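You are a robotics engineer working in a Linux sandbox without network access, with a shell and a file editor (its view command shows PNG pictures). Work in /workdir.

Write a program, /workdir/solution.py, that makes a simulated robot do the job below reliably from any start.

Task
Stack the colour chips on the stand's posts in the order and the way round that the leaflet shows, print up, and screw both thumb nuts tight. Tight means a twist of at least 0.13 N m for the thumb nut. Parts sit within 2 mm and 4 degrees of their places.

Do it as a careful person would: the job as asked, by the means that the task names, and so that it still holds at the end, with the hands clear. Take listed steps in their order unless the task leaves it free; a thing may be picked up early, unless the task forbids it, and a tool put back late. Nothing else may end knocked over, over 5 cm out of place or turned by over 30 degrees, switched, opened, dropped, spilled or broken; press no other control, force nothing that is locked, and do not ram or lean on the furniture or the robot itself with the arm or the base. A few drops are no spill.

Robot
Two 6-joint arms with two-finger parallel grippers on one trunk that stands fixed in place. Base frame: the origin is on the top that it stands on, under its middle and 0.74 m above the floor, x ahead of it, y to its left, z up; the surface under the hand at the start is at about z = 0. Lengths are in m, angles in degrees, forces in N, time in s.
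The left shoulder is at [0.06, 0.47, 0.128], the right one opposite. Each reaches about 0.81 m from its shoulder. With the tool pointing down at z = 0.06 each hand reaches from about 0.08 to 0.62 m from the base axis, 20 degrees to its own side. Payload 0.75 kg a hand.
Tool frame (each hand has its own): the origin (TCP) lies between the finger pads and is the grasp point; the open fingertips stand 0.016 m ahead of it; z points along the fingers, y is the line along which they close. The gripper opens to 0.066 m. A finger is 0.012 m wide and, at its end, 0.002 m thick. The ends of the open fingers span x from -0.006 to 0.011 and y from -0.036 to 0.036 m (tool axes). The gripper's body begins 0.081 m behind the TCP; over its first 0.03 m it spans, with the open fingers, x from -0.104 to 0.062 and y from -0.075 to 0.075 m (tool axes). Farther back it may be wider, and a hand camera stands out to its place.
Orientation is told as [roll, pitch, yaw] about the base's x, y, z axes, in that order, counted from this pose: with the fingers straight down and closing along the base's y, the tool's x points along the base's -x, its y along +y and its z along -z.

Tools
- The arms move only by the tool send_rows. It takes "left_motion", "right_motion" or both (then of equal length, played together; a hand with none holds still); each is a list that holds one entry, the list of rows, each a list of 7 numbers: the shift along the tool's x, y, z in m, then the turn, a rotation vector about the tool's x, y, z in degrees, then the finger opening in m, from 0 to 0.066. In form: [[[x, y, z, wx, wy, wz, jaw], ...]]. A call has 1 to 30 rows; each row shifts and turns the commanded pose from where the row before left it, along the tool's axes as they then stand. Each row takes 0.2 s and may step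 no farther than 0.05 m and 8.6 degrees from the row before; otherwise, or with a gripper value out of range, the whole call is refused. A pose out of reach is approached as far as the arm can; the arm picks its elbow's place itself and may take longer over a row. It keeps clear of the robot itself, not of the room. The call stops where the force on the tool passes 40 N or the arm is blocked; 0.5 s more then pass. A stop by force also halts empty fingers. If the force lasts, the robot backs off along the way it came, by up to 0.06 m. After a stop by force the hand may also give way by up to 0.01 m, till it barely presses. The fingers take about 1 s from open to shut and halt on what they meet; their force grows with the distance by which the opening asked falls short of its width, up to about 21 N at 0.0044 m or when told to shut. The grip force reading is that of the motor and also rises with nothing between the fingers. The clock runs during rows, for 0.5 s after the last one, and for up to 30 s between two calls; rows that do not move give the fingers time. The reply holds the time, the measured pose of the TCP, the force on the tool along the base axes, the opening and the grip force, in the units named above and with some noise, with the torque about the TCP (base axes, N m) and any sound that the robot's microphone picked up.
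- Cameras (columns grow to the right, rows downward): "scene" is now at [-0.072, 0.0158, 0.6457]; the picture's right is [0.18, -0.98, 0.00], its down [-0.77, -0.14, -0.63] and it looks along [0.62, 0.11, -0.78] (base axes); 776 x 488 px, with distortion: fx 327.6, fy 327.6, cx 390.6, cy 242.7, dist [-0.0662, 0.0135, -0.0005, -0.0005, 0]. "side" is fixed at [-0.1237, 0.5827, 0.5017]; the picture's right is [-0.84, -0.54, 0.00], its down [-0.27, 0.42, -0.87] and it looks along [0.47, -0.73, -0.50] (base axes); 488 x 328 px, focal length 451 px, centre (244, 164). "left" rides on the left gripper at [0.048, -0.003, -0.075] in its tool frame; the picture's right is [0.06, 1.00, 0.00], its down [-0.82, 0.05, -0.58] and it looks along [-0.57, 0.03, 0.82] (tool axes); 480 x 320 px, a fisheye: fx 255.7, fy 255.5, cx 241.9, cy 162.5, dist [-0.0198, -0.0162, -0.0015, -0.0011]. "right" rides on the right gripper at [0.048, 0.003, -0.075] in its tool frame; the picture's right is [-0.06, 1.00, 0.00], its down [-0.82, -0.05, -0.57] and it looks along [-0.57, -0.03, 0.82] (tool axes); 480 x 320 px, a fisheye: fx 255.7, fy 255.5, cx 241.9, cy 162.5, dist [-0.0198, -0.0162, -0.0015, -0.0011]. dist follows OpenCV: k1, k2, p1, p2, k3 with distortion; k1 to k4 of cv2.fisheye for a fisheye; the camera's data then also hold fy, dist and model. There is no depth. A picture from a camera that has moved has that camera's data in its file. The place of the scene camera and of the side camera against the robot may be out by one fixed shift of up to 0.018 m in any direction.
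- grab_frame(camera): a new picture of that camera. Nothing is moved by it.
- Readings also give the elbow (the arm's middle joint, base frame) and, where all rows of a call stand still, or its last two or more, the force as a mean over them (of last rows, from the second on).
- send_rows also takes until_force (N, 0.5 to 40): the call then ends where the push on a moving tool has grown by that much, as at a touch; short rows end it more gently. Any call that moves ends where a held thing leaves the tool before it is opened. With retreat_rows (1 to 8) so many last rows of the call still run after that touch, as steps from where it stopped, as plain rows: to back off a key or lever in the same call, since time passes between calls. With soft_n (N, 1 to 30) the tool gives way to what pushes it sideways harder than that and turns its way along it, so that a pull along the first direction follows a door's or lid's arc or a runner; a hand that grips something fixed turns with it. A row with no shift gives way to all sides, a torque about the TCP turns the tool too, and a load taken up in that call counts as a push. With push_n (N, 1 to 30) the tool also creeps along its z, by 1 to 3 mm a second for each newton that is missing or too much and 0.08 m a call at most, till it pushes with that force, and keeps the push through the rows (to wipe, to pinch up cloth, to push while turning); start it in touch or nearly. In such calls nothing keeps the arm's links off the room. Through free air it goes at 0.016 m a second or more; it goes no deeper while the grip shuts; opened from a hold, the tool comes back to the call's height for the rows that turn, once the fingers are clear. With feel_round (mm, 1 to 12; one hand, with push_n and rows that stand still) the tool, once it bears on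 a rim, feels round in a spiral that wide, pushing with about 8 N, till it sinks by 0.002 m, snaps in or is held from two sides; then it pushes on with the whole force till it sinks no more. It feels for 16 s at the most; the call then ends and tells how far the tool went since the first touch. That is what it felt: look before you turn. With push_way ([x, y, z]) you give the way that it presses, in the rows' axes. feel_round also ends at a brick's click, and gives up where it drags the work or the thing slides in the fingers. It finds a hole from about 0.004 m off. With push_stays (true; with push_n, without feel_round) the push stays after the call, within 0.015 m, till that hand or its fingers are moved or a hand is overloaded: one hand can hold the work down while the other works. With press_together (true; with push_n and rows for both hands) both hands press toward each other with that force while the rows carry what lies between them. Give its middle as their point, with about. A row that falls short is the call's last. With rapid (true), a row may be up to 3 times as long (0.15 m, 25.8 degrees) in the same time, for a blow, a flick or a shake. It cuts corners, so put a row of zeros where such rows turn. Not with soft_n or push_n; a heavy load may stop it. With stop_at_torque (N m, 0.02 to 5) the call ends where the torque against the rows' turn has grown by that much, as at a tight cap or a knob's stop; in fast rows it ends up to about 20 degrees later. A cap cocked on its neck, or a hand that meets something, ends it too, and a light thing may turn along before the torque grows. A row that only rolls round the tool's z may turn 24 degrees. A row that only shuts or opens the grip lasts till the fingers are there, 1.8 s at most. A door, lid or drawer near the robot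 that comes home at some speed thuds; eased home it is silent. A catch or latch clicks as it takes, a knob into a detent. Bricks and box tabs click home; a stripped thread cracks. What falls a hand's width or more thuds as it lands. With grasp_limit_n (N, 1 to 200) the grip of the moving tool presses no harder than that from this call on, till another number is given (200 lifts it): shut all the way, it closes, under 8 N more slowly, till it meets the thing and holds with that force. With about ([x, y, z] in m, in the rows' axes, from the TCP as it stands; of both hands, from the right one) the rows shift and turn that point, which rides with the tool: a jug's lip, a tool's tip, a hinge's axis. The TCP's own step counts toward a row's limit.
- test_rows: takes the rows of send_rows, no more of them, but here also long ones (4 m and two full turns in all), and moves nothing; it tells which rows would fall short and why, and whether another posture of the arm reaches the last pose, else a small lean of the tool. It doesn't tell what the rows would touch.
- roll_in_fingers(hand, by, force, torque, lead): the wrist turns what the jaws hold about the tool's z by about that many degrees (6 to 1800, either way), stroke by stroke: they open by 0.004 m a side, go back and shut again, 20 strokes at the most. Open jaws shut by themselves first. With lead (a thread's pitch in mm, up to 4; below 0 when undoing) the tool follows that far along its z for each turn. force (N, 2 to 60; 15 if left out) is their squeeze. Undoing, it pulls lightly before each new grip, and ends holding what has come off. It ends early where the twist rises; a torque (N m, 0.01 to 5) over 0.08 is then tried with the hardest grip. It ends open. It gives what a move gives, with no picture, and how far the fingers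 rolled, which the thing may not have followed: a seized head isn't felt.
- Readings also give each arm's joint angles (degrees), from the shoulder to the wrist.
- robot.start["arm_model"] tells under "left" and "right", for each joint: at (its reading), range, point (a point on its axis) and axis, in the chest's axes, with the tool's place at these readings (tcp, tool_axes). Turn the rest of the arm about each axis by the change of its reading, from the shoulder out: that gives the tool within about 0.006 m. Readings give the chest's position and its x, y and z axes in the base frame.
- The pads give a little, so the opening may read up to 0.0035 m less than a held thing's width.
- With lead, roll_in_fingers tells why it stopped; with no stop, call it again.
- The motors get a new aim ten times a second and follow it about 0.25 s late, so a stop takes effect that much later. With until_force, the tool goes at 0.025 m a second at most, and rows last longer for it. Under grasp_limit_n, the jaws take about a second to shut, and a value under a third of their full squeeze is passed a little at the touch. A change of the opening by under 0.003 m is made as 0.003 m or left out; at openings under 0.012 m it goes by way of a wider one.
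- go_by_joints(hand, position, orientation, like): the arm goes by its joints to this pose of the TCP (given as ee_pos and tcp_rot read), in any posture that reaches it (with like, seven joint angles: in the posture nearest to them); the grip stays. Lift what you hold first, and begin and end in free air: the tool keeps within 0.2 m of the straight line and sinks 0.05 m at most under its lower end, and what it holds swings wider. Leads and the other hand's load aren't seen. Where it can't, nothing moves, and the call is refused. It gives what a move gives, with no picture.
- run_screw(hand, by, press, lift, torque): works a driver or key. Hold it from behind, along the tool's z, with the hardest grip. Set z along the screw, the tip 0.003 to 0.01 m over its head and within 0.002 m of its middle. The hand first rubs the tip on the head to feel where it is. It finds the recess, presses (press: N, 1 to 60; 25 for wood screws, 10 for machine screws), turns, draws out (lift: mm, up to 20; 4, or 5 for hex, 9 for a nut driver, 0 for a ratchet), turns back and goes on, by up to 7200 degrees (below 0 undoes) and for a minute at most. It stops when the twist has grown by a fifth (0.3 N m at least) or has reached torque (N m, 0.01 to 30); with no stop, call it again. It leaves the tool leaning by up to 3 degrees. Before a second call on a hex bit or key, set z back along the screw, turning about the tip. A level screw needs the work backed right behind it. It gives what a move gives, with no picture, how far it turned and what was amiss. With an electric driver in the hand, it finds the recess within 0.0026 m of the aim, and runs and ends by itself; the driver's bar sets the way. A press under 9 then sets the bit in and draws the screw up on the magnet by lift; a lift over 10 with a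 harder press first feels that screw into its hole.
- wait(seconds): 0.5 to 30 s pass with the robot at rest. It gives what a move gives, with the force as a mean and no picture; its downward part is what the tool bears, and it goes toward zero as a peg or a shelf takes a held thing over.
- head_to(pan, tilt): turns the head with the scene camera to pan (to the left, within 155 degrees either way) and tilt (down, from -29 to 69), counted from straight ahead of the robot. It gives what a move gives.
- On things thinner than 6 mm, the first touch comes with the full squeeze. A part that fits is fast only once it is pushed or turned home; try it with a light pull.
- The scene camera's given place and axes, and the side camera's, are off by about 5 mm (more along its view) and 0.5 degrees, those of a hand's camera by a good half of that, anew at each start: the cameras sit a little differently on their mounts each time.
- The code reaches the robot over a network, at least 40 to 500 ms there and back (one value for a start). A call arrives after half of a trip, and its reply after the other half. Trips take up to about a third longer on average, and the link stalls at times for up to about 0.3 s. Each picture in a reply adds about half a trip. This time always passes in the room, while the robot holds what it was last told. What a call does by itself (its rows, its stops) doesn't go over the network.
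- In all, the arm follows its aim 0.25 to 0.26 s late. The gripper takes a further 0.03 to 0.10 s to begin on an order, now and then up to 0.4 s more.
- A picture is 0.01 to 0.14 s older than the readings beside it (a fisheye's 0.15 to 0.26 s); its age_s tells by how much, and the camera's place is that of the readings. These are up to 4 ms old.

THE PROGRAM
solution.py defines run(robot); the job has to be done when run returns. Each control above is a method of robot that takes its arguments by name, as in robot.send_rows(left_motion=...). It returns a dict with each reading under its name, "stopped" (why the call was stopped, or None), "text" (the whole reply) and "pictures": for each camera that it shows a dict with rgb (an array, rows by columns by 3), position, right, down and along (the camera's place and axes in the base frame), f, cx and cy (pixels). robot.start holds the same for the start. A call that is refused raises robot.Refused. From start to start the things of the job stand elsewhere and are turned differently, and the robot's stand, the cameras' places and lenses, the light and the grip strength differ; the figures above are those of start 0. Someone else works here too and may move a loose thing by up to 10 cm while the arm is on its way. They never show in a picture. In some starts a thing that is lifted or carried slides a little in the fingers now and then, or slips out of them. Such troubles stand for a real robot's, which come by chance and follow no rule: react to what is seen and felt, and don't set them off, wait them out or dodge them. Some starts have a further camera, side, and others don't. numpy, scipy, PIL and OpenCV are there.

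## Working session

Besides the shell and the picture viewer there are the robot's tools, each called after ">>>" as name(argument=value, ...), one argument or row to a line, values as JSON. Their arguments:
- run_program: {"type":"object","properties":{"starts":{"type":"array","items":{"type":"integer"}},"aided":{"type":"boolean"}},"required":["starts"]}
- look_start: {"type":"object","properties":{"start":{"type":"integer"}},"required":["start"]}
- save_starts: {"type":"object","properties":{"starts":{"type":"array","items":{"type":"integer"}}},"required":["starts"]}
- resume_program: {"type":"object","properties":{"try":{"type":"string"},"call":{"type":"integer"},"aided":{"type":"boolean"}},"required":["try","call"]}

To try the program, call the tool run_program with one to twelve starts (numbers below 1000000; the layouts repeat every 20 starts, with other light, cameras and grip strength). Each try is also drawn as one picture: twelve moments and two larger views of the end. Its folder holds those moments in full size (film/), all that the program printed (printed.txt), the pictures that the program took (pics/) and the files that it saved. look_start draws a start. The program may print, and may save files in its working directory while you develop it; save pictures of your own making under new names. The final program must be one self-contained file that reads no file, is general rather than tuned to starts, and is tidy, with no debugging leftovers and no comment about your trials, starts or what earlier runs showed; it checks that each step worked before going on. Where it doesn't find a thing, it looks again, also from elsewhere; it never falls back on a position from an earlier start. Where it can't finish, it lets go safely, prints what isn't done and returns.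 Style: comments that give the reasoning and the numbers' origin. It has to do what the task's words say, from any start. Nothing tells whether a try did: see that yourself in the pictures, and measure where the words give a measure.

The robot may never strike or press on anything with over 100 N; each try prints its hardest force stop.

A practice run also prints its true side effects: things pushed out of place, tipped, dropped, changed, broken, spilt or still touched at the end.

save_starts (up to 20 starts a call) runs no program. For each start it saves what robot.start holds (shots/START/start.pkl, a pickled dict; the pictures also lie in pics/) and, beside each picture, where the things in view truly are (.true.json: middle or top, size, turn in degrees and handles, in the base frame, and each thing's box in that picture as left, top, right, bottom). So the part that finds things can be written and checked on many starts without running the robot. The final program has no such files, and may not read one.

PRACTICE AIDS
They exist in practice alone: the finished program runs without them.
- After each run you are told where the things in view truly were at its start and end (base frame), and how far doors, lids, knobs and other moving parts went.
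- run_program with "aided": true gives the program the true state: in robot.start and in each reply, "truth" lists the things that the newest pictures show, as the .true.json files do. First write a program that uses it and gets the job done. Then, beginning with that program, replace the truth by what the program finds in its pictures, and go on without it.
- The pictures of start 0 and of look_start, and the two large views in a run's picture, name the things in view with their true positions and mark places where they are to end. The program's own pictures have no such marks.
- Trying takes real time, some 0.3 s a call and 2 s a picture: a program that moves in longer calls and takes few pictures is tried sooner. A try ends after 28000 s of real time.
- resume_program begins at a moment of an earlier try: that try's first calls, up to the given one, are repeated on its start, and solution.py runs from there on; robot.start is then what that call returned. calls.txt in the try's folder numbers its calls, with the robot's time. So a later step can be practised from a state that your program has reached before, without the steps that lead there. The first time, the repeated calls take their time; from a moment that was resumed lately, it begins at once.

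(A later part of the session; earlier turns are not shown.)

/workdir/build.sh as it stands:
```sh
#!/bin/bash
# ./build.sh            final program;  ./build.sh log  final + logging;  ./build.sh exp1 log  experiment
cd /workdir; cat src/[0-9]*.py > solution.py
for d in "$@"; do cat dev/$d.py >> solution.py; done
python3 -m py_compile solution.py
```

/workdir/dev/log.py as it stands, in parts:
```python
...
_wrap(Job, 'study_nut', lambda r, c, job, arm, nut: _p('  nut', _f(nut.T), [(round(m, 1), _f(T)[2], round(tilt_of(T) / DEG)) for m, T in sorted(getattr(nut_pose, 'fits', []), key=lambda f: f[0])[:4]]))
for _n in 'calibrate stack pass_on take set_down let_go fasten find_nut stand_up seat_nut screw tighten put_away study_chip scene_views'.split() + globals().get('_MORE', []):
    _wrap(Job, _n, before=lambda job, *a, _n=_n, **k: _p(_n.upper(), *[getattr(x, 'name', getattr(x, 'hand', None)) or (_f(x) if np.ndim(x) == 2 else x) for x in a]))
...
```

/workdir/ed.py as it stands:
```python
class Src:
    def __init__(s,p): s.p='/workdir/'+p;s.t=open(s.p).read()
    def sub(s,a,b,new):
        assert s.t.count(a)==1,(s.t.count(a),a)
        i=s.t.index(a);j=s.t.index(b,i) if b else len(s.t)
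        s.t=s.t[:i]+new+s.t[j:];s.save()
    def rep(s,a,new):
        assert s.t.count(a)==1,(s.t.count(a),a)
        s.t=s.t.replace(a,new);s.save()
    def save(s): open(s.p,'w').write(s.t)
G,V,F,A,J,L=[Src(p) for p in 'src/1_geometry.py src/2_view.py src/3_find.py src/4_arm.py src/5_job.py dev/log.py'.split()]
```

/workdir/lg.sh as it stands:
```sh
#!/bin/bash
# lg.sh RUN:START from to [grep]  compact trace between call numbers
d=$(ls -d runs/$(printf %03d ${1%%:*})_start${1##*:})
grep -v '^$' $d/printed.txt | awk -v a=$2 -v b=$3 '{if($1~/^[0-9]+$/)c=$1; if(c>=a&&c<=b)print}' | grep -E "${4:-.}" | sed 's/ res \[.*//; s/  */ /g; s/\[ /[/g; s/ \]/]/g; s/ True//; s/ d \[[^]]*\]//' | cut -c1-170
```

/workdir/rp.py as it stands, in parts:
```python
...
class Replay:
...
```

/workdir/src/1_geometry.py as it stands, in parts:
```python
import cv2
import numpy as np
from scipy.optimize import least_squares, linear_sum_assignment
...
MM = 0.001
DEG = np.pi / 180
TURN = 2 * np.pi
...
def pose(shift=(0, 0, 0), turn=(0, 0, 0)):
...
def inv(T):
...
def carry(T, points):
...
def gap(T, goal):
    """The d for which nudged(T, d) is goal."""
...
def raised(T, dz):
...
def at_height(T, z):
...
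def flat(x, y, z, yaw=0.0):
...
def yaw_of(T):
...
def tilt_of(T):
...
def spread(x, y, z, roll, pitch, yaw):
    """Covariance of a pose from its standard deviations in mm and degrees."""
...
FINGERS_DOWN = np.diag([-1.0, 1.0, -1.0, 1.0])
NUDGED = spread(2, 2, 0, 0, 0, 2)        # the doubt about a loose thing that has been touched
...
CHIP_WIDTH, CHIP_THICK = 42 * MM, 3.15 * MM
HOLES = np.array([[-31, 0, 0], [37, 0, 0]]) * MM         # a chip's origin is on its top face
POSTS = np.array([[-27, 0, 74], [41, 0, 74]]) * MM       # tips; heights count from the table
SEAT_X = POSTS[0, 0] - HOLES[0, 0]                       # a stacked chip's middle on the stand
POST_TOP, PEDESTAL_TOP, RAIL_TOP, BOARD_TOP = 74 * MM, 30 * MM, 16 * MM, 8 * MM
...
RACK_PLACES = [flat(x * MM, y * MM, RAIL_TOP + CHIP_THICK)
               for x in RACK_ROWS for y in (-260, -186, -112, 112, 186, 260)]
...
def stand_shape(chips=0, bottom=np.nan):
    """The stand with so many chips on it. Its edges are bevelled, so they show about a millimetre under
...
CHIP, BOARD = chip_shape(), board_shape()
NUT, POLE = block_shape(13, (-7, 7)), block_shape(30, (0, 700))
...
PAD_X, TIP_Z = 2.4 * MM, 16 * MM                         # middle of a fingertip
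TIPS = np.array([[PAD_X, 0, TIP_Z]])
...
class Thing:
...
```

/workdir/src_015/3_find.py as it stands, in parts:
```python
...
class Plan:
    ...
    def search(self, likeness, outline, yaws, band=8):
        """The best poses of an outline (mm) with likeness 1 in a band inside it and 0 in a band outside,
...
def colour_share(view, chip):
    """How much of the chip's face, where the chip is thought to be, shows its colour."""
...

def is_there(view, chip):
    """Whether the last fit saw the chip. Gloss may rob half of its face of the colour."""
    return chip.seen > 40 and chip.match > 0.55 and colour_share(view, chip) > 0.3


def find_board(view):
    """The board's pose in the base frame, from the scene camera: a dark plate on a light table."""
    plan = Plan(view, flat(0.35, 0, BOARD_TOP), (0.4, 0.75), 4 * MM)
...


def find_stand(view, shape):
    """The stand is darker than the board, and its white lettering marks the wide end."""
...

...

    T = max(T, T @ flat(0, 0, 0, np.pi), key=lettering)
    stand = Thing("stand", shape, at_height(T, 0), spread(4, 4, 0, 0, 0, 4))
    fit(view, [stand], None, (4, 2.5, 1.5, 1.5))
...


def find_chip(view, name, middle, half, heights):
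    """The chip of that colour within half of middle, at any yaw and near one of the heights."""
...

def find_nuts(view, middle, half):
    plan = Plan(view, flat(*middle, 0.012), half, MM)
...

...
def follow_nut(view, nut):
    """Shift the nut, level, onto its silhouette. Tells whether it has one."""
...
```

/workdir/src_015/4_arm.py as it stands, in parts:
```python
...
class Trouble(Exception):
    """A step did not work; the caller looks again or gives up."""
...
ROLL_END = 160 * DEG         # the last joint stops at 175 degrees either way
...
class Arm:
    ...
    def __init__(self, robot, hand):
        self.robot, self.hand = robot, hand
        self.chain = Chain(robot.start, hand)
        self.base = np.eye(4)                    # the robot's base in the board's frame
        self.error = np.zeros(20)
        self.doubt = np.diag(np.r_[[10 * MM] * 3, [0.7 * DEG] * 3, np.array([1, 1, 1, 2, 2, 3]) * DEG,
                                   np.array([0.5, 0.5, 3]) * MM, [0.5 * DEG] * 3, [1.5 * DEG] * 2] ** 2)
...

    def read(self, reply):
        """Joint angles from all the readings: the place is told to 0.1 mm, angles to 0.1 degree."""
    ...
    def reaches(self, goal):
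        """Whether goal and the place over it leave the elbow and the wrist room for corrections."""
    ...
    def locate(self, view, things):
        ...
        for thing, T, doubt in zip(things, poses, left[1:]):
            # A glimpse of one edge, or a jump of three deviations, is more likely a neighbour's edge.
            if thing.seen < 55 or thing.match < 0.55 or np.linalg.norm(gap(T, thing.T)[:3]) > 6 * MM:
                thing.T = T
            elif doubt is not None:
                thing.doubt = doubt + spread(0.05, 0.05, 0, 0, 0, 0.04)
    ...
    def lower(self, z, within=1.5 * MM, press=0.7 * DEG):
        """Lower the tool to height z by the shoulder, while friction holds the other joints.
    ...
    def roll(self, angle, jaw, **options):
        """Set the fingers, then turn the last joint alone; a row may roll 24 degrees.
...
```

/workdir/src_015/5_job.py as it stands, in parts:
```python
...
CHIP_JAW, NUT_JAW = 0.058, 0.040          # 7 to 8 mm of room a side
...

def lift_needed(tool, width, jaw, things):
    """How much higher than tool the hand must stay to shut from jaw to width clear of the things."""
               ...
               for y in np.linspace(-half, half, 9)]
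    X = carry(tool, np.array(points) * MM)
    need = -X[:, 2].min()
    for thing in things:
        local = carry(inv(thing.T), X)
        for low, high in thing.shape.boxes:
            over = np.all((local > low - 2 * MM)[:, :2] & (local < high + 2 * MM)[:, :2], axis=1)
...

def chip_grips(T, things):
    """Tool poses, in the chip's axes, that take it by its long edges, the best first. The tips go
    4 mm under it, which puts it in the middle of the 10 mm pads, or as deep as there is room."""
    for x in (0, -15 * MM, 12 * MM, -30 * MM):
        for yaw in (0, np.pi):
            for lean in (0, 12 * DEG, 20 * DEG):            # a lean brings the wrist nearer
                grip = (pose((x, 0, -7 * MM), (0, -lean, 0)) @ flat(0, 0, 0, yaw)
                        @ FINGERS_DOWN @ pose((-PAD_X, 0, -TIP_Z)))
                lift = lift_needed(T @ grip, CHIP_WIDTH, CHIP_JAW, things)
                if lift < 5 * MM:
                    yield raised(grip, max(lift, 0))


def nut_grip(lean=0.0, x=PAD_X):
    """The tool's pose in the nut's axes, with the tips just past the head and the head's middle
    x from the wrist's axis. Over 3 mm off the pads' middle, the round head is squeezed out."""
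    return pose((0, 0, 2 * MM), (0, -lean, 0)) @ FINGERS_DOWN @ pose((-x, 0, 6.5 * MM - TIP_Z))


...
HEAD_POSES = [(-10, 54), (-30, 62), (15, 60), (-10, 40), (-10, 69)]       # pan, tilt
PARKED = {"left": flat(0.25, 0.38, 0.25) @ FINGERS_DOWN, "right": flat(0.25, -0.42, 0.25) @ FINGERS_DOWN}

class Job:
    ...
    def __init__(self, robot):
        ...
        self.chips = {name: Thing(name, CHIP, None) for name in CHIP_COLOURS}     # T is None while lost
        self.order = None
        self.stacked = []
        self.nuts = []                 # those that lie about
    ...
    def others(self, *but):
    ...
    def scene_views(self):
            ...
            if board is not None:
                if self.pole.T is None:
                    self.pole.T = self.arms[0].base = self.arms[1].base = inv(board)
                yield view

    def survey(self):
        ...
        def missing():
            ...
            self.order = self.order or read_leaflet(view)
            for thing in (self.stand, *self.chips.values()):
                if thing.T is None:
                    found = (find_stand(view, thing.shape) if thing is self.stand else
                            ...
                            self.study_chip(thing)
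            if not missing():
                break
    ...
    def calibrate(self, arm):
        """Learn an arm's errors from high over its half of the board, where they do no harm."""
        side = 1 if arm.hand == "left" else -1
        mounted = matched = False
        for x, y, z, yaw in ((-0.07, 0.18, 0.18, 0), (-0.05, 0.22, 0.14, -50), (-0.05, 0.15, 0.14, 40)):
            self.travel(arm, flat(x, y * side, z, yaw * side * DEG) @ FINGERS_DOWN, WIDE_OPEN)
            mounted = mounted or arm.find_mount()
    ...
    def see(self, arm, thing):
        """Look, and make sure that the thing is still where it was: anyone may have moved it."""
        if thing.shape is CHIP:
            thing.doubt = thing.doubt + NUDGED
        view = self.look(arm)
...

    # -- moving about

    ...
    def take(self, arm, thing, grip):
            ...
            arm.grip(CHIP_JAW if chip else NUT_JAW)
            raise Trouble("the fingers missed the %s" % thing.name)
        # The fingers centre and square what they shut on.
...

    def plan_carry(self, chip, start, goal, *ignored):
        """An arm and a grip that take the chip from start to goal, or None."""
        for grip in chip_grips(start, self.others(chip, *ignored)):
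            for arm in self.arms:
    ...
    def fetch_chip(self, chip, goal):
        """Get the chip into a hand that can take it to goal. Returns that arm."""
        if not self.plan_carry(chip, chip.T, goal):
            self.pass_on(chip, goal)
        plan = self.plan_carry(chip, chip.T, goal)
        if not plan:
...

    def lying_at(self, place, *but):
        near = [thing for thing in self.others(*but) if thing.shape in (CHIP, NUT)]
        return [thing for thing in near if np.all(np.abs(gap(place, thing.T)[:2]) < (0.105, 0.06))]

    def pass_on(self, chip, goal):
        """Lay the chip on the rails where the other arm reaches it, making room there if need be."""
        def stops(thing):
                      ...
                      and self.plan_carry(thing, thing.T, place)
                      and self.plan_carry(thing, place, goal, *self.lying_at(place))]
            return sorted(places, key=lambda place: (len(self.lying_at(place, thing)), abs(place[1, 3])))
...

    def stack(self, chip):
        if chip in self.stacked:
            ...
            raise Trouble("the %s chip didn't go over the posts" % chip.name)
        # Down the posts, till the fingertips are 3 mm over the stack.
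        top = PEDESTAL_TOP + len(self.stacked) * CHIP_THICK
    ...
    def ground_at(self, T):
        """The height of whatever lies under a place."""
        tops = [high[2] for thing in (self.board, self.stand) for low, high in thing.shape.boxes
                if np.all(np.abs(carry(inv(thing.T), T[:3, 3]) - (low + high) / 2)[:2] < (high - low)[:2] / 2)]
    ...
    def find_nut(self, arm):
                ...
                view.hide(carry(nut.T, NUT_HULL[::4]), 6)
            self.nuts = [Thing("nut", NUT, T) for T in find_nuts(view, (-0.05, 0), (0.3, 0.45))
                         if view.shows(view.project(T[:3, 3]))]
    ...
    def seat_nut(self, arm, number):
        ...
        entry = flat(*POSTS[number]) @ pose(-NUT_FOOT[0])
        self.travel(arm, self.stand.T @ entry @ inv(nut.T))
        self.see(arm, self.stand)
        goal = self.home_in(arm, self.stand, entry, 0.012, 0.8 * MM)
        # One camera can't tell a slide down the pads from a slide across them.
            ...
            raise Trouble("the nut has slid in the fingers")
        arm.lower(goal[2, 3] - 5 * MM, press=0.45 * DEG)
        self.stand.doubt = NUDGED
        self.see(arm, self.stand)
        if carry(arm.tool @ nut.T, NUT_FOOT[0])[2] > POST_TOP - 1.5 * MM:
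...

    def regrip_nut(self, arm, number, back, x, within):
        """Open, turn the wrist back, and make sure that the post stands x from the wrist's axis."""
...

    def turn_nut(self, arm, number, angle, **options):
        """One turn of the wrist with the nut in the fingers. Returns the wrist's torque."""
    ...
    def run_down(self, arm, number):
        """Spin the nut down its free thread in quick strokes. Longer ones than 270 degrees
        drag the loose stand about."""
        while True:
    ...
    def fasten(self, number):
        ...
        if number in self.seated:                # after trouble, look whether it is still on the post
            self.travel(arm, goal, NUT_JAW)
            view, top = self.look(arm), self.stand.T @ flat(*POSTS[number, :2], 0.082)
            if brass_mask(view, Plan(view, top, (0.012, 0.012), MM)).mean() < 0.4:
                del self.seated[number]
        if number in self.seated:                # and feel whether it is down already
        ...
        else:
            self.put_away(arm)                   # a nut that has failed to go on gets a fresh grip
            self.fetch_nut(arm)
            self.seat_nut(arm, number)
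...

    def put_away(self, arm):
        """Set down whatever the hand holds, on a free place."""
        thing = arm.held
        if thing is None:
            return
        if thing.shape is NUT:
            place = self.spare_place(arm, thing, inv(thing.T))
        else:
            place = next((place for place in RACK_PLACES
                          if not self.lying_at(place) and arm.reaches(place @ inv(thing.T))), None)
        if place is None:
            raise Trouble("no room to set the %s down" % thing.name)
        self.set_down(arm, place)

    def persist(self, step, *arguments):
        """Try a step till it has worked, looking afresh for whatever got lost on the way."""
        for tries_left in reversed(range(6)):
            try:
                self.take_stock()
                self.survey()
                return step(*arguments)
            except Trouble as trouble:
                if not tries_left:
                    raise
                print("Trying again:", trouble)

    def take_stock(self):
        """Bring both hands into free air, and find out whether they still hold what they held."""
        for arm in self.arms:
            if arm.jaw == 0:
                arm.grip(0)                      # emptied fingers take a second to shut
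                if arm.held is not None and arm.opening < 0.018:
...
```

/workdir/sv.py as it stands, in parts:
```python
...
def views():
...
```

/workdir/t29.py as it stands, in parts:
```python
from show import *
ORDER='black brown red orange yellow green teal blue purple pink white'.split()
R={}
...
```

```bash
cd /workdir && cat > t31.py <<'EOF'
import glob,sys,re,numpy as np
np.set_printoptions(precision=1,suppress=True)
for d in sorted(sum([glob.glob('runs/%03d_*'%int(a)) for a in sys.argv[1:]],[])):
    H=[];name=''
    def flush():
        if H:
            a=np.array(H);r=np.ptp(a[:,1:7],axis=0)
            if r[0]>1.5 or r[2]>2 or r[4]>4 or (name!='nut' and a[:,7].min()<.6) or (name!='nut' and abs(a[0,3]+7+(a[0,1]+2.4)*np.tan(np.radians(a[0,5])))>3.5): print(d[5:],name,'first',a[0],'last',a[-1],'range',r)
    for l in open(d+'/printed.txt'):
        if ' TAKE ' in l: flush();H=[];name=l.split()[4]
        m=re.search(r'held \[(.*?)\] ([\d.]+)',l)
        if m and ' look ' in l: H.append([int(l.split()[0])]+[float(x) for x in m.group(1).split()]+[float(m.group(2))])
    flush()
EOF
python3 t31.py 12 13 14 15 | cut -c1-200; ./lg.sh 15:21 108 128 | cut -c1-160; python3 show.py 15:21 1.9 119 127
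```

```text
012_start15 green first [120.   -1.7   0.2 -16.1   0.5   8.3  -0.4   0.9] last [122.   -1.6   0.3 -15.9  -0.    8.4  -0.3   1. ] range [0.1 0.1 0.2 0.5 0.1 0.1]
012_start2 green first [164.   -0.    0.3 -13.1  -0.3  -2.8  -0.    0.9] last [166.   -0.    0.2 -12.9   0.2  -3.1  -0.    0.9] range [0.  0.1 0.2 0.5 0.3 0. ]
012_start4 orange first [100.   -2.7   0.   -8.8  -1.   10.8   0.1   0.9] last [120.   -3.    0.  -11.3  -1.    6.8  -0.1   1. ] range [0.4 0.  2.6 0.2 4.1 0.2]
012_start7 green first [147.    0.   -0.2 -12.3  -1.3   2.1  -0.1   1. ] last [154.   -0.   -0.2 -12.2  -1.5   2.2  -0.1   0.9] range [0.1 0.1 0.1 0.2 0.1 0. ]
015_start110 teal first [200.   25.3  -0.6 -20.3  -0.4  18.9  -1.1   0.8] last [204.   25.   -0.6 -19.8   0.   19.   -0.7   0.8] range [0.3 0.1 0.5 0.6 0.2 0.4]
015_start131 black first [ 40.   11.4  -0.2 -15.5   0.7  19.5  -0.2   0.7] last [ 46.   12.5  -0.2 -15.8   1.   20.2  -0.    0.8] range [1.3 0.1 0.4 1.  0.7 0.2]
015_start153 black first [ 28.   13.6   0.1 -13.2  -0.9  19.   -0.4   0.8] last [ 39.   16.3   0.4 -13.6  -1.6  21.9  -0.8   0.6] range [2.7 0.3 0.4 0.9 3.  0.4]
015_start196 black first [28.  -0.2  0.1 -8.4 -0.1 19.   0.1  0.7] last [53.  -2.9 -0.4 -9.7  2.8 22.1 -0.7  0.6] range [2.7 1.5 4.1 3.8 6.  1.3]
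015_start21 green first [121.   12.8   0.3 -22.5  -1.5  26.2   0.4   0.7] last [140.   12.8   0.3 -22.5  -1.3  26.3   0.2   0.7] range [0.4 0.1 0.3 0.4 0.7 0.2]
015_start219 pink first [219.   -2.8   0.2 -10.5   0.3   0.2  -0.2   0.9] last [221.   -2.8   0.2 -10.4   0.2   0.1  -0.3   1. ] range [0.  0.  0.1 0.1 0.1 0.1]
015_start219 nut first [279.   -3.9  -0.3 -10.3   0.    0.2   0.    0. ] last [291.   -5.4  -0.2 -10.3   0.    0.2   0.    0. ] range [1.5 0.1 0.  0.  0.  0. ]
015_start238 black first [ 28.   -1.2   0.2 -13.9   0.1  17.8  -0.2   0.9] last [ 34.   -0.9   0.1 -16.3   1.4  16.9  -0.4   0.7] range [0.9 0.1 2.4 1.3 1.3 0.2]
015_start238 white first [225.   -3.3   0.2 -11.2  -0.5  19.9   0.1   0.7] last [233.   -3.3   0.2 -10.9  -0.2  19.5   0.1   0.8] range [0.1 0.  0.3 0.3 0.4 0.1]
015_start43 black first [ 28.   -0.1   0.2 -12.7  -0.6  17.8   0.1   0.9] last [ 36.    0.3   0.3 -13.   -0.9  17.9   0.1   0.8] range [0.4 0.1 0.3 0.4 0.3 0. ]
015_start43 red first [ 71.   -1.6  -0.1 -11.5   0.8  -3.2   0.1   0.9] last [ 75.   -1.5  -0.1 -11.3   0.3  -3.1   0.1   0.9] range [0.1 0.  0.2 0.5 0.1 0. ]
015_start43 orange first [88.  -2.8 -0.1 -7.8 -0.  12.3  0.1  0.8] last [ 92.   -3.1  -0.1 -11.   -0.7   8.1   0.1   0.9] range [0.4 0.  3.3 0.7 4.3 0.1]
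015_start43 nut first [249.   -2.9  -0.3 -11.7   0.    0.6   0.    0. ] last [256.   -4.4  -0.3 -11.7   0.    0.6   0.    0. ] range [1.5 0.1 0.  0.  0.  0. ]
015_start65 black first [ 30.  -17.3  -0.1 -14.8 -31.5  -0.7 177.    0.9] last [  36.   -17.2   -0.2  -15.5   33.3    5.4 -176.6    0.8] range [  0.1   0.2   0.7  64.8   6.1 353.8]
015_start65 green first [166.   -1.3   0.   -9.9   0.2  11.6  -0.4   1. ] last [168.   -1.9   0.  -12.1  -0.1   9.3  -0.2   1. ] range [0.6 0.  2.2 0.3 2.3 0.2]
015_start65 purple first [241.   -2.2  -0.2 -11.9  -0.1  -2.   -0.    0.9] last [247.   -2.2  -0.3 -11.7   0.7  -1.9   0.    0.9] range [0.3 0.1 0.3 0.8 0.3 0. ]
015_start88 orange first [ 90.   -3.6  -0.2 -10.4  -0.4  12.5   0.5   0.9] last [ 96.   -3.6  -0.2 -10.3  -0.3  12.5   0.4   1. ] range [0.1 0.  0.1 0.3 0.  0.1]
015_start88 yellow first [109.   -2.   -0.2 -10.7  -0.4   0.2   0.1   1. ] last [115.   -2.   -0.1 -10.6  -1.1   0.4   0.1   1. ] range [0.  0.1 0.1 0.7 0.2 0. ]
015_start88 nut first [263.   -4.9  -0.3 -10.4   0.    0.7   0.    0. ] last [292.   -0.8  -0.3 -10.4   0.    0.7   0.    0. ] range [7.8 0.1 0.  0.  0.  0. ]
015_start88 nut first [313.   -2.8  -0.3  -9.8   0.    0.1   0.    0. ] last [329.    0.1  -0.4  -9.8   0.    0.1   0.    0. ] range [2.9 0.1 0.  0.  0.  0. ]
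 108 217 grip 0.058 0.0578 tool [-9.4 -0.5 60. -0.3 0.3 0.1]
 110 219 look r 0.99 tool [-9. -1.5 112.8 -0.8 0.5 0.] stand [-13.2 0.2 -0.] 1.00
 110 219 STACK green
 110 219 TAKE left green [-18.2 0. 8.9 0. 160. 0.]
 113 225 look l 0.89 tool [44.1 259.4 116.5 -0.2 -20.4 0.] stand [-13.2 0.2 -0.] 0.60
 115 230 look l 0.92 tool [46.4 256.7 54.2 -2.5 -22. 0.6]
 115 230 miss 2.3
 117 235 lower 0.5 F [-0.7, 0.5, 3.4]
 117 235 miss 1.9
 118 236 grip 0 0.0408 tool [42.4 259.8 28.1 -0.3 -19.4 0.3]
 121 241 look l 0.91 tool [-29.4 70.3 115.6 0.1 -19.5 -0.3] stand [-13.2 0.2 -0.] 0.81 held [12.8 0.3 -22.5 -1.5 26.2 0.4] 0.71
 123 247 look l 0.91 tool [-30. -1.5 106. 0.5 -26.6 -0.2] stand [-13.2 0.2 -0.] 1.00 held [13.1 0.3 -22.7 -1.1 25.7 0.4] 0.70
 123 247 miss 0.7
 126 252 lower False 4.8 F [-0.8, -1.6, 13.4]
 127 252 look l 0.90 tool [-29.6 -2.5 91.3 1.8 -27.1 -0.8] stand [-13.2 0.2 -0.] 1.00 held [13.1 0.4 -22.7 -1.1 26.2 0.3] 0.68
Trying again: the green chip didn't go over the posts
 128 254 grip 0 0.0408 tool [-29.4 -3.4 91.1 1.8 -27.3 -1.2]Traceback (most recent call last):
  File "/workdir/show.py", line 17, in <module>
    raw=c[0]=='r';v,th,held=view_at(D,int(c.lstrip('r')))
                            ~~~~~~~^^^^^^^^^^^^^^^^^^^^^^
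  File "/workdir/show.py", line 5, in view_at
    n,k,r=D['calls'][c-1];v=View(fat(r)['pictures'][k['camera']]);L=D['extra'].get(c);th=[];held=None
                                                    ~^^^^^^^^^^
KeyError: 'camera'
```

```bash
cd /workdir && python3 show.py 15:21 1.3 121 15:65 30 15:43 88 92 15:196 36 15:110 294 && ./lg.sh 15:65 18 44 | cut -c1-160
```

```text
Traceback (most recent call last):
  File "/workdir/show.py", line 17, in <module>
    raw=c[0]=='r';v,th,held=view_at(D,int(c.lstrip('r')))
                            ~~~~~~~^^^^^^^^^^^^^^^^^^^^^^
  File "/workdir/show.py", line 9, in view_at
    v.T=L['T'];v.mount=L['mount'];th=[Thing(n,shape_of(n),T) for n,T,m in L['things']]
                                              ~~~~~~~~^^^
  File "/workdir/show.py", line 3, in shape_of
    def shape_of(n): return {'board':BOARD,'stand':stand_shape([Thing('black',CHIP,None)]),'nut':NUT}.get(n,POLE if 'pole' in n else CHIP)
                                                   ~~~~~~~~~~~^^^^^^^^^^^^^^^^^^^^^^^^^^^^
  File "sol", line 153, in stand_shape
TypeError: can't multiply sequence by non-int of type 'float'
```

```bash
cd /workdir && sed -i "s/stand_shape(\[Thing('black',CHIP,None)\])/stand_shape(1)/" show.py && python3 show.py 15:21 1.3 121 15:65 30 15:43 88 92 15:196 36 15:110 294 && ./lg.sh 15:65 18 44 | cut -c1-160
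```

```text
 19 37 look l 0.89 tool [-48.6 151. 140.2 0.9 -0. 40.1] stand [-12.8 0.7 0.2] 0.70
 19 37 STACK black
 19 37 TAKE right black [-22.7 0. 7.2 -177.3 0. -31.3]
 23 49 look r 0.91 tool [42.6 186.3 115.5 -31.3 0.7 177.2] stand [-12.9 0.6 0.2] 0.94
 25 54 look r 0.87 tool [41.7 187.6 46.5 -32.2 -1.9 176.9] stand [-12.9 0.6 0.2] 0.44
 25 54 miss 1.8
 26 57 lower -1.7 F [-6.3, -13.6, 3.4]
 26 57 miss 0.8
 27 59 grip 0 0.0408 tool [41.8 188.5 26.6 -31.7 0.1 177.]
 30 64 look r 0.96 tool [-31. 71.4 113. 32.3 -0.1 -176.9] stand [-13. 0.4 0.1] 0.93 held [-17.3 -0.1 -14.8 -31.5 -0.7 177.] 0.89
 32 70 look r 0.97 tool [-29.8 0.1 96. -32.7 -2.9 176.8] stand [-13. 0.4 0.] 1.00 held [-17.2 -0.2 -15.3 33.2 5.4 -176.6] 0.87
 32 70 miss 1.1
 34 76 look r 0.98 tool [-30.6 0.3 96.5 -34.2 -7.6 176.1] stand [-13. 0.4 0.] 1.00 held [-17.3 -0.3 -14.9 32.6 5. -176.8] 0.84
 34 76 miss 0.7
 35 79 lower 1.3 F [-0.7, -0.1, 3.6]
 36 79 look r 0.97 tool [-30.9 -0.6 81.2 -32.8 -4.9 176.8] stand [-13. 0.5 -0.] 1.00 held [-17.2 -0.2 -15.5 33.3 5.4 -176.6] 0.76
 37 83 LET_GO right
 38 84 grip 0.058 0.0578 tool [-30.8 -1.6 47.2 -33.1 -4.6 176.5]
 40 86 look r 0.95 tool [-32.4 -1.4 115. -33.2 -5.4 176.6] stand [-13. 0.5 -0.1] 0.98
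 40 86 STACK brown
 40 86 TAKE right brown [2.4 0. 9. 0. 180. 0.]
 43 97 look r 0.94 tool [-64. -110.9 116.4 0.9 0.1 -0.3] stand [-12.8 0.6 -0.1] 0.88
```

View /workdir/v/s.png

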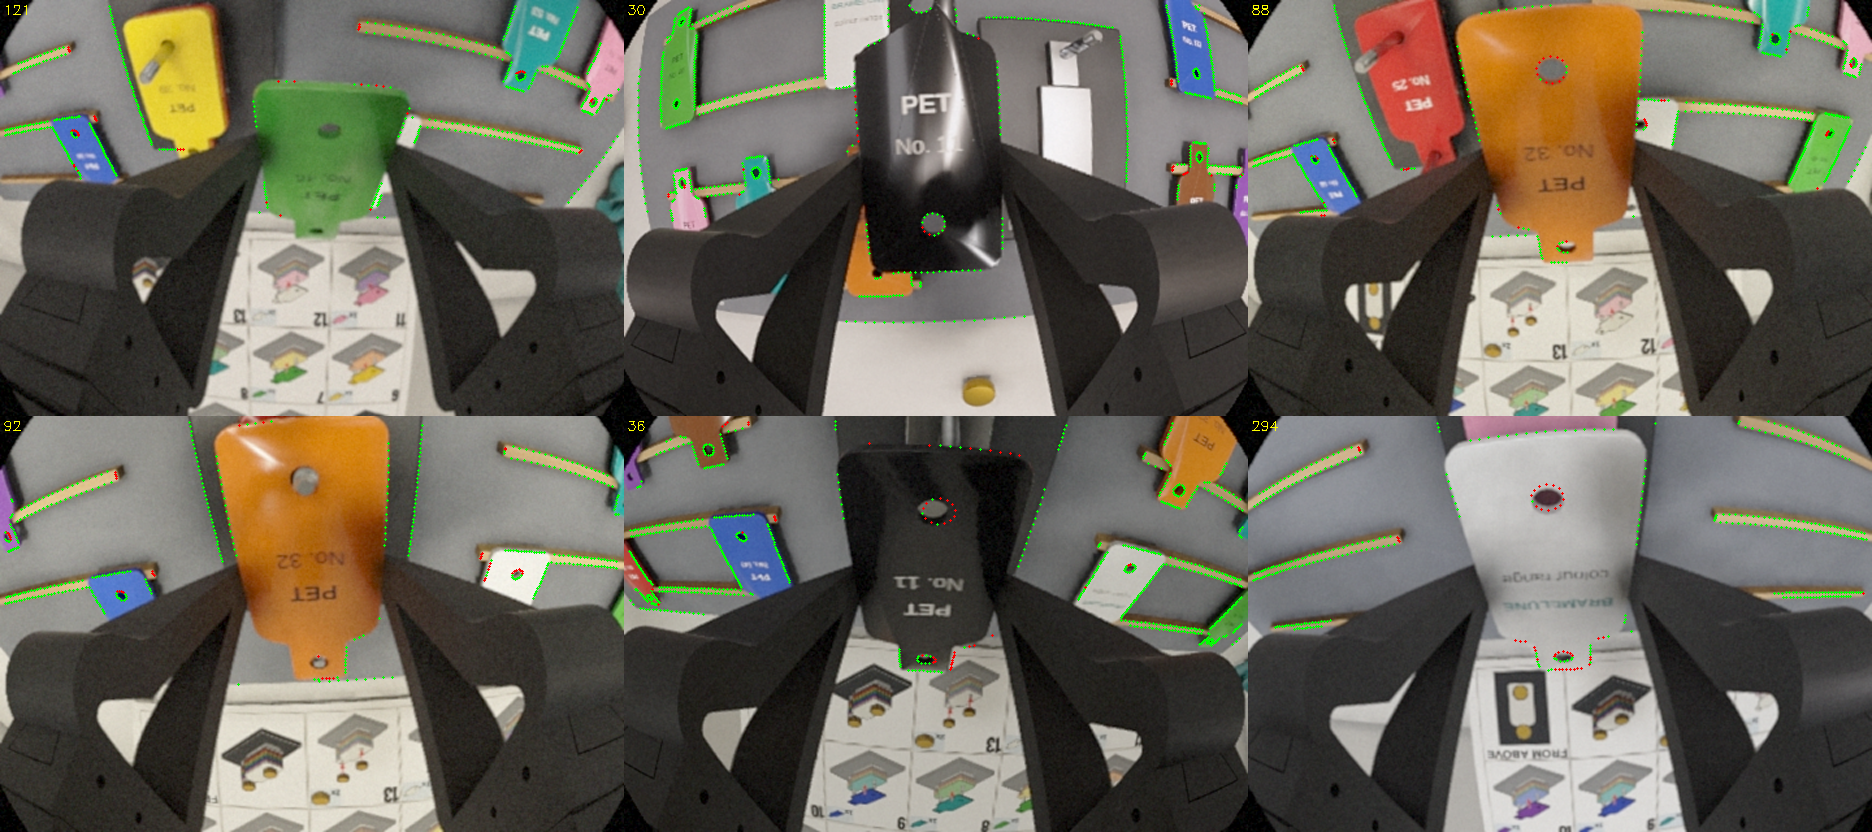

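```bash
cd /workdir && python3 - <<'EOF'
from ed import *
# --- finders
F.sub("def is_there","def find_board",'''def is_there(view, chip):
    """Whether the last fit saw the chip. Gloss and shade may rob it of most of its colour, and a dark
    ground of half of its edges, but not both at once."""
    return chip.seen > 40 and chip.match > 0.4 and chip.match * colour_share(view, chip) > 0.13


''')
F.rep("def find_stand(view, shape):","def find_stand(view, chips):")
F.rep('Thing("stand", shape, at_height(T, 0)','Thing("stand", stand_shape(chips, bottom=10), at_height(T, 0)')
# --- arm
A.sub("            # A glimpse of one edge","            elif doubt is not None:",'''            # A jump of three deviations, or a glimpse of one edge, is more likely a neighbour's edge.
            if np.linalg.norm(gap(T, thing.T)[:3]) > 6 * MM:
                thing.match = 0.0
            if thing.seen < 55 or thing.match < 0.55:
                thing.T = T
''')
A.rep("        self.robot, self.hand = robot, hand\n","        self.robot, self.hand = robot, hand\n        self.side = 1 if hand == \"left\" else -1\n")
# --- job
J.sub("def chip_grips","def nut_grip",'''def chip_grips(T, things):
    """Tool poses, in the chip's axes, that take it by its long edges, the best first. The tips go
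    4 mm under it, which puts it in the middle of the 10 mm pads, or as deep as there is room."""
    for leans in ((0, 12), (20,)):                          # a lean brings the wrist nearer
        for x, yaw, lean in itertools.product((0, -15, 12, -30), (0, 180), leans):
            grip = (pose((x * MM, 0, -7 * MM), (0, -lean * DEG, 0)) @ flat(0, 0, 0, yaw * DEG)
                    @ FINGERS_DOWN @ pose((-PAD_X, 0, -TIP_Z)))
            lift = lift_needed(T @ grip, CHIP_WIDTH, CHIP_JAW, things)
            if lift < 5 * MM:
                yield raised(grip, max(lift, 0))


def is_exact(plan):
    """Whether a plan's grip lets the camera look into the chip's holes, as threading it needs."""
    return plan is not None and tilt_of(plan[1] @ FINGERS_DOWN) < 15 * DEG


''')
G.rep("import cv2\n","import itertools\n\nimport cv2\n")
J.rep("        self.order = None\n","        self.stand_match = 0.0         # how well its foot showed when it was last checked\n        self.order = None\n")
J.sub("                if self.pole.T is None:","                yield view",'''                # The camera's own error is up to 15 mm; beyond that, the board has been moved.
                if self.pole.T is None or np.abs(gap(board, inv(self.pole.T))[:2]).max() > 15 * MM:
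                    self.pole.T = inv(board)
                    for arm in self.arms:
                        arm.rebase(inv(board))
''')
A.rep("    def read(self, reply):",'''    def rebase(self, base):
        self.base = base
        self.doubt[:6, :6] += spread(10, 10, 10, 0.7, 0.7, 0.7)      # as far as the scene camera can tell

    def read(self, reply):''')
A.rep("np.r_[[10 * MM] * 3, [0.7 * DEG] * 3, np.array","np.r_[np.zeros(6), np.array")
J.sub("            for thing in (self.stand, *self.chips.values()):\n                if thing.T is None:","            if not missing():",'''            found = self.stand.T is None and find_stand(view, len(self.stacked))
            if found:
                self.stand.T, self.stand.doubt, self.stand_match = found.T, NUDGED, 0.0
            for chip in self.chips.values() if self.stand.T is not None else ():
                found = chip.T is None and find_chip(view, chip.name, *WORK_AREA, [RAIL_TOP + CHIP_THICK])
                if found:
                    chip.T, chip.doubt = found.T, NUDGED
                    if all(arm.white is not None for arm in self.arms):
                        self.study_chip(chip)
''')
J.rep("find_nuts(view, (-0.05, 0), (0.3, 0.45))","find_nuts(view, *WORK_AREA)")
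J.rep("PARKED = {","WORK_AREA = (-0.05, 0), (0.3, 0.45)       # middle and half size: the board and the table round it\nPARKED = {")
J.rep('''        side = 1 if arm.hand == "left" else -1
        mounted''','''        mounted''')
J.rep("flat(x, y * side, z, yaw * side * DEG)","flat(x, y * arm.side, z, yaw * arm.side * DEG)")
J.sub("        if thing.shape is CHIP:\n            thing.doubt = thing.doubt + NUDGED","    # -- moving about",'''        if thing.doubt is not None:
            thing.doubt = NUDGED if thing is self.stand else thing.doubt + NUDGED
        view = self.look(arm)
        if thing.shape is NUT:
            there = follow_nut(view, thing)
        elif thing.shape is CHIP:
            there = is_there(view, thing)
        else:
            there = thing.match > 0.4 or thing.seen < 30        # a held chip can hide the whole stand
        if not there:
            self.lose(thing)

    def lose(self, thing):
        (self.stand if thing is self.board else thing).T = None      # a search for the stand finds the board too
        raise Trouble("the %s is no longer where it was" % thing.name)

    def check_stand(self, arm, tool):
        """On the way to tool, stop beside the stand, with the hand turned so that neither the fingers
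        nor what they hold hide the far side and the far end of its foot."""
        tool = flat(0, 0, 0, -arm.side * np.sign(tool[0, 0]) * 30 * DEG) @ tool
        tool[:2, 3] = self.stand.T[:2, 3] + (0, arm.side * 0.07)
        self.travel(arm, tool)
        self.see(arm, self.stand)
        if self.stand.match < 0.8 * self.stand_match:           # shifted lengthwise, it still shows its sides
            self.lose(self.stand)
        self.stand_match = self.stand.match
        for number, nut in self.seated.items():
            nut.T = self.stand.T @ flat(*POSTS[number, :2], self.nut_height(number))

''')
J.rep('''            raise Trouble("the fingers missed the %s" % thing.name)''','''            self.lose(thing)''')
J.rep('''        if not self.plan_carry(chip, chip.T, goal):
            self.pass_on(chip, goal)
        plan =''','''        plan =''')
J.rep('''"""Lay the chip on the rails where the other arm reaches it, making room there if need be."""''','''"""Lay the chip on the rails where it can be taken for threading, making room there if need be."""''')
J.rep("and self.plan_carry(thing, place, goal, *self.lying_at(place))]","and is_exact(self.plan_carry(thing, place, goal, *self.lying_at(place)))]")
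J.sub("    def stack(self, chip):","        # Down the posts",'''    def thread(self, arm, chip):
        """Lower the held chip 5 mm past the posts' tips. Tells whether both went through its holes."""
        self.check_stand(arm, self.stand.T @ CHIP_ENTRY @ inv(chip.T))
        if chip.match < 0.5:
            raise Trouble("can't make out how the %s chip sits in the fingers" % chip.name)
        self.travel(arm, self.stand.T @ CHIP_ENTRY @ inv(chip.T))
        goal = self.home_in(arm, self.stand, CHIP_ENTRY, 0.01, 1.0 * MM)
        arm.lower(goal[2, 3] - 5 * MM)
        self.see(arm, self.stand)
        holes = carry(inv(self.stand.T) @ arm.tool @ chip.T, HOLES - (0, 0, CHIP_THICK)) - POSTS
        return holes[:, 2].max() < -2 * MM and np.abs(holes[:, :2]).max() < 2 * MM

    def stack(self, chip):
        if chip in self.stacked:
            return
        goal = self.stand.T @ CHIP_ENTRY
        if not is_exact(self.plan_carry(chip, chip.T, goal)):
            self.pass_on(chip, goal)
        arm = self.fetch_chip(chip, goal)
        if not (self.thread(arm, chip) or self.thread(arm, chip)):
            raise Trouble("the %s chip didn't go over the posts" % chip.name)
''')
J.rep("PARKED = {","CHIP_ENTRY = flat(SEAT_X, 0, POST_TOP + CHIP_THICK)       # a chip on the posts' tips, in the stand's axes\nPARKED = {")
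J.sub("        self.travel(arm, self.stand.T @ entry @ inv(nut.T))","        goal = self.home_in(arm, self.stand, entry, 0.012",'''        self.check_stand(arm, self.stand.T @ entry @ inv(nut.T))
        self.travel(arm, self.stand.T @ entry @ inv(nut.T))
''')
J.rep('''press=0.45 * DEG)
        self.stand.doubt = NUDGED
''','''press=0.45 * DEG)
''')
J.sub("    def regrip_nut","    def turn_nut",'''    def nut_height(self, number):
        """The middle of a nut on its post: 78 mm where the thread begins, 1 mm less for each turn."""
        return (78.1 - np.clip(self.turned[number] / TURN, 0, 6)) * MM

    def regrip_nut(self, arm, number, back, x, within):
        """Open, turn the wrist back, and make sure that the nut stands x from the wrist's axis:
        farther off, it would act as a crank and drag the loose stand about."""
        nut = self.seated[number]
        arm.grip(NUT_JAW)
        arm.roll(max(-back, -ROLL_END - arm.q[5]), NUT_JAW)
        nut.T = flat(*nut.T[:2, 3], self.nut_height(number), yaw_of(arm.tool @ FINGERS_DOWN))
        self.see(arm, nut)
        grip = raised(nut_grip(0, x), 0.075 - nut.T[2, 3])          # as for a nut halfway down the thread
        off = gap(arm.tool, nut.T @ grip)
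        if np.linalg.norm(off[:2]) > within or not -6 * MM < off[2] < 3 * MM:
            self.home_in(arm, nut, grip, 0.012, 1.0 * MM)
        arm.lower((nut.T @ grip)[2, 3], within=2 * MM)

''')
J.rep('''Spin the nut down its free thread in quick strokes. Longer ones than 270 degrees
        drag the loose stand about."""''','''Spin the nut down its free thread in quick strokes. After one of 270 degrees, the
        fingers shut across the way in which the nut was off the axis, and so centre it."""''')
J.sub("            self.travel(arm, goal, NUT_JAW)\n            view, top","                del self.seated[number]",'''            self.check_stand(arm, goal)
            self.travel(arm, self.seated[number].T @ nut_grip(), NUT_JAW)
            if not follow_nut(self.look(arm), self.seated[number]):
''')
J.rep("            self.put_away(arm)                   # a nut that has failed to go on gets a fresh grip\n","")
J.sub("    def put_away","    def take_stock",'''    def put_away(self, arm):
        """Set down whatever the hand holds, on a free place, to be found and gripped afresh."""
        thing = arm.held
        if thing is None:
            return
        if thing.shape is NUT:
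            place = self.spare_place(arm, thing, inv(thing.T))
        else:
            place = next((place for place in sorted(RACK_PLACES, key=lambda place: abs(place[1, 3]))
                          if not self.lying_at(place) and arm.reaches(place @ inv(thing.T))), None)
        if place is None:
            raise Trouble("no room to set the %s down" % thing.name)
        self.set_down(arm, place)
        thing.T = None

    def persist(self, step, *arguments):
        """Try a step till it has worked. Each try begins with empty hands and with all things found."""
        for tries_left in reversed(range(8)):
            try:
                self.take_stock()
                for arm in self.arms:
                    self.survey()
                    self.put_away(arm)
                self.survey()
                return step(*arguments)
            except Trouble as trouble:
                if not tries_left:
                    raise
                print("Trying again:", trouble)

''')
J.sub("    def lying_at","    def pass_on",'''    def lying_at(self, place, *but):
        """The things that leave no room at a place for a chip and the fingers round it."""
        room = carry(flat(*place[:3, 3]), np.mgrid[-52:53:8, -36:37:8, :1].reshape(3, -1).T * MM)
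        return [thing for thing in self.others(self.board, *but) if tops_under(thing, room).max() > 0]

''')
J.sub("    X = carry(tool, np.array(points) * MM)","def chip_grips",'''    X = carry(tool, np.array(points) * MM)
    return max((tops_under(thing, X, 2 * MM) - X[:, 2]).max() for thing in things)


''')
J.rep("def lift_needed",'''def tops_under(thing, X, margin=0.0):
    """How high the thing reaches over the table at each of the points X, or 0 where it isn't."""
    local, tops = carry(inv(thing.T), X), np.zeros(len(X))
    for low, high in thing.shape.boxes:
        over = np.all((local > low - margin)[:, :2] & (local < high + margin)[:, :2], axis=1)
        tops = np.maximum(tops, over * (X[:, 2] + high[2] - local[:, 2]))
    return tops


def lift_needed''')
J.sub("        tops = [high[2] for thing in (self.board","    def find_nut",'''        return max(tops_under(thing, T[None, :3, 3])[0].round(4) for thing in (self.board, self.stand))

''')
L.rep("'calibrate stack pass_on","'calibrate stack check_stand pass_on")
EOF
./build.sh log && cat t8.py sv.py | head -60
```

```text
from sv import *
import time
W=[];t0=time.time()
for n,vs,ch,nu in views():
    v=vs['scene'];v.white=white_of(v)
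    st=find_stand(v,stand_shape())
    if st is None: print(n,'no stand');continue
    e=[np.r_[st.T[:2,3]/MM+(13,0),yaw_of(st.T)/DEG,st.match]]
    for c,T in ch.items():
        k=find_chip(v,c.replace('cover','white'),(0,0),BOARD_HALF+.1,[.0192])
        if k is None: print(n,c,'missing');continue
        e.append(np.r_[(k.T-T)[:2,3]/MM,yaw_of(k.T)/DEG,k.match])
        if abs(e[-1][:3]).max()>3: print(n,c,e[-1])
    if abs(e[0][:3]).max()>3: print(n,"stand",e[0])
    N=find_nuts(v,(-.08,0),(.28,.45))
    for x,t in nu:
        d=min([np.linalg.norm(T[:2,3]-x[:2]) for T in N],default=1)
        if d>.005: print(n,'nut',d,x)
    if len(N)!=2: print(n,[T[:2,3] for T in N])
    W.append(np.r_[e[0],np.abs(e[1:]).max(0)[:3],np.min(e[1:],0)[3],len(N)])
print(np.min(W,0),np.max(W,0),time.time()-t0)
from rp import *
from mont import mont
import json,os
M=load();globals().update(M)
def shots():
    for d in sorted(glob.glob('shots/*'),key=lambda d:int(d[6:])):
        st=pickle.load(open(d+'/start.pkl','rb'))
        tr=[]
        for f in sorted(glob.glob(d+'/pics/*.true.json')):
            for t in json.load(open(f))['things']:
                if not any(t['name']==u['name'] and t['centre']==u['centre'] for u in tr): tr.append(t)
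        yield int(d[6:]),st,tr
def u8(x): return (255*(np.clip(x,0,255)/255)**.7).astype(np.uint8)[...,::-1].copy()
def views():
    for n,vs,ch,nu in pickle.load(open('views.pkl','rb')):
        o={}
        for k,d in vs.items():
            w=View.__new__(View);w.__dict__=d;w.rgb=w.rgb.astype(np.float32);o[k]=w
        yield n,o,ch,nu
        for w in o.values(): w.rgb=None
```

```bash
cd /workdir && python3 - <<'EOF'
from ed import *
J.rep("    local, tops = carry(inv(thing.T), X), np.zeros(len(X))\n","    T = flat(*thing.T[:3, 3]) if thing.shape is NUT else thing.T\n    local, tops = carry(inv(T), X), np.zeros(len(X))\n")
EOF
sed -i 's/find_stand(v,stand_shape())/find_stand(v,0)/' t8.py; ./build.sh log; cat > smoke.py <<'EOF'
from rp import *
M={};exec(compile(open('solution.py').read(),'solution.py','exec'),M)
try: M['run'](Replay(sys.argv[1],int(sys.argv[2])))
except End: pass
EOF
python3 smoke.py 15:238 60 | grep -v '^$' | sed 's/ res \[.*//; s/  */ /g' | cut -c1-150 | tail -32
```

```text
 0 0 SCENE_VIEWS
 4 6 PUT_AWAY right
 4 6 PUT_AWAY left
 4 6 CALIBRATE right
 6 16 mount True [ 0.39 -1.01 0.42]
 7 16 look r True 0.95 d [5.2 8.2 2.1] tool [ -62.3 -171.2 180. -0.9 -3.4 0.4] stand [-13.2 0.4 0.1] 1.00
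 9 20 look r True 0.91 d [-0.8 -0.5 -0.5] tool [ -50. -217.2 142.5 0.4 0. 49.9] stand [-13.2 0.2 0.1] 0.99
 11 24 look r True 0.93 d [ 0.3 0.2 -0.2] tool [ -49.9 -148.1 139.8 -0.4 0.2 -40.2] stand [-13.2 0.2 0.1] 1.00
 11 24 PUT_AWAY right
 11 24 PUT_AWAY left
 11 24 CALIBRATE left
 14 30 mount True [-4.35 0.15 2.28]
 15 30 look l True 0.87 d [10.6 8.9 0.8] tool [-59.6 188.2 178.4 3. -2.7 -2.5] stand [-13.2 0.1 0.2] 1.00
 17 34 look l True 0.86 d [ 0.4 -0.7 -0.8] tool [-49.8 218.7 140.4 0. 0.5 -50. ] stand [-13.2 0. 0.1] 0.91
 19 38 look l True 0.94 d [-1.2 -0.6 -0.4] tool [-51.7 148.2 139.3 0.8 -0.2 40.1] stand [-13.1 0.2 0.1] 1.00
 19 38 PUT_AWAY right
 19 38 PUT_AWAY left
 19 38 STACK black
 19 38 TAKE left black [-31. 0. 9.1 0. 168. 0. ]
 21 41 look l True 0.88 d [-0.7 -0.4 -0.5] tool [ 58.3 186.2 113.2 0.3 -20.4 -0.3] stand [-13.1 0.2 0.1] 1.00
 23 47 look l True 0.84 d [0.4 0.3 0.2] tool [ 62.1 185.4 51.2 -1.9 -21.7 0.4] stand [-13.1 0.2 0.1] 1.00
 23 47 miss 30.1
DIVERGED at 25 send_rows grab_frame
```

```bash
cd /workdir && python3 - <<'EOF'
from ed import *
J.sub("def chip_grips","def nut_grip",'''# How far from its middle a chip is taken (mm), which way round, and with what lean, which brings the
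# wrist nearer. For threading, the camera must look into both holes from near by and from above.
THREADING_GRIPS = list(itertools.product((0, -15, 12), (0, 180), (0, 12)))
ALL_GRIPS = THREADING_GRIPS + list(itertools.product((0, -15, -30), (0, 180), (20, 0)))


def chip_grips(T, things, kinds):
    """Tool poses, in the chip's axes, that take it by its long edges, the best first. The tips go
    4 mm under it, which puts it in the middle of the 10 mm pads, or as deep as there is room."""
    for x, yaw, lean in kinds:
        grip = (pose((x * MM, 0, -7 * MM), (0, -lean * DEG, 0)) @ flat(0, 0, 0, yaw * DEG)
                @ FINGERS_DOWN @ pose((-PAD_X, 0, -TIP_Z)))
        lift = lift_needed(T @ grip, CHIP_WIDTH, CHIP_JAW, things)
        if lift < 5 * MM:
            yield raised(grip, max(lift, 0))


''')
J.rep("def plan_carry(self, chip, start, goal, *ignored):","def plan_carry(self, chip, start, goal, kinds=ALL_GRIPS, ignored=()):")
J.rep("chip_grips(start, self.others(chip, *ignored))","chip_grips(start, self.others(chip, *ignored), kinds)")
J.rep("is_exact(self.plan_carry(thing, place, goal, *self.lying_at(place)))]","self.plan_carry(thing, place, goal, THREADING_GRIPS, self.lying_at(place))]")
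J.rep("if not is_exact(self.plan_carry(chip, chip.T, goal)):","if not self.plan_carry(chip, chip.T, goal, THREADING_GRIPS):")
L.rep(" tighten put_away study_chip"," tighten study_chip")
EOF
./build.sh log; cat > t32.py <<'EOF'
from sv import *
import time
R=Replay('15:238',1)
ch=next(views())[2]
for bx in (.345,.295):
  for by in (-.055,-.105,-.155):
    job=Job(R);B=inv(flat(bx,by,0));job.pole.T=B;out=[];t=time.time()
    for a in job.arms: a.rebase(B)
    job.stand.T=flat(-.013,0,0)
    for c,T in ch.items(): job.chips[c.replace('cover','white')].T=T
    def take(arm,th,grip): arm.held=th;out.append('%s:%s%d/%d%s'%(th.name[:3],arm.hand[0].upper(),round(carry(grip,TIPS)[0,0]/MM),round(tilt_of(grip@FINGERS_DOWN)/DEG),'f'*int(grip[0,0]>0)))
    def sd(arm,place): arm.held.T=place;arm.held=None;out.append('>(%d,%d)'%tuple(place[:2,3]/MM))
    job.take=take;job.set_down=sd
    for n in 'black brown red orange yellow green teal blue purple pink white'.split():
        c=job.chips[n];goal=job.stand.T@CHIP_ENTRY
        if not job.plan_carry(c,c.T,goal,THREADING_GRIPS): job.pass_on(c,goal)
        job.fetch_chip(c,goal).held=None;job.stacked.append(c)
    print(bx,by,' '.join(o for o in out),'%.1f'%(time.time()-t))
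EOF
python3 t32.py
```

```text
0.345 -0.055 ora:R0/12 >(63,-186) bla:L0/0 >(-65,112) bla:R0/12 bro:R0/0 red:R0/0 ora:R0/0 yel:R0/0 gre:L0/0 >(-65,112) gre:R0/12 tea:L0/0 >(-65,112) tea:R0/12 blu:R0/0 pur:R0/0 pin:L0/0 >(-65,112) pin:R0/12 whi:L0/0 >(-65,112) whi:R0/12 26.3
0.345 -0.105 ora:R0/0 >(63,-186) bla:L0/0 >(-65,112) bla:R0/0 bro:R0/0 red:R0/0 ora:R0/0 yel:R0/0 gre:L0/0 >(-65,112) gre:R0/0 tea:R-30/20 >(-65,-112) tea:R0/0 blu:R0/0 pur:R0/0 pin:L0/0 >(-65,112) pin:R0/0 whi:R-15/12 21.8
0.345 -0.155 bla:R-15/20 >(63,-186) bla:R0/0 bro:R0/0 red:R0/0 ora:R0/0 yel:R0/0 gre:L0/0 >(-65,112) gre:R0/0 tea:R0/0 blu:R0/0 pur:R0/0 pin:L0/0 >(-65,112) pin:R0/0 whi:R0/0 13.7
0.295 -0.055 bla:L0/12 bro:R0/0 red:R0/0 ora:R0/0 yel:R0/0 gre:L0/12 tea:L0/12 blu:R0/0 pur:R0/0 pin:L0/12 whi:L0/12 0.6
0.295 -0.105 ora:R0/0 >(63,-186) bla:L0/0 >(-65,112) bla:R0/0 bro:R0/0 red:R0/0 ora:R0/0 yel:R0/0 gre:L0/0 >(-65,112) gre:R0/0 tea:R-15/12 blu:R0/0 pur:R0/0 pin:L0/0 >(-65,112) pin:R0/0 whi:R0/12 15.5
0.295 -0.155 bla:R0/12 bro:R0/0 red:R0/0 ora:R0/0 yel:R0/0 gre:L0/0 >(-65,112) gre:R0/0 tea:R0/0 blu:R0/0 pur:R0/0 pin:L0/0 >(-65,112) pin:R0/0 whi:R0/0 8.8
```

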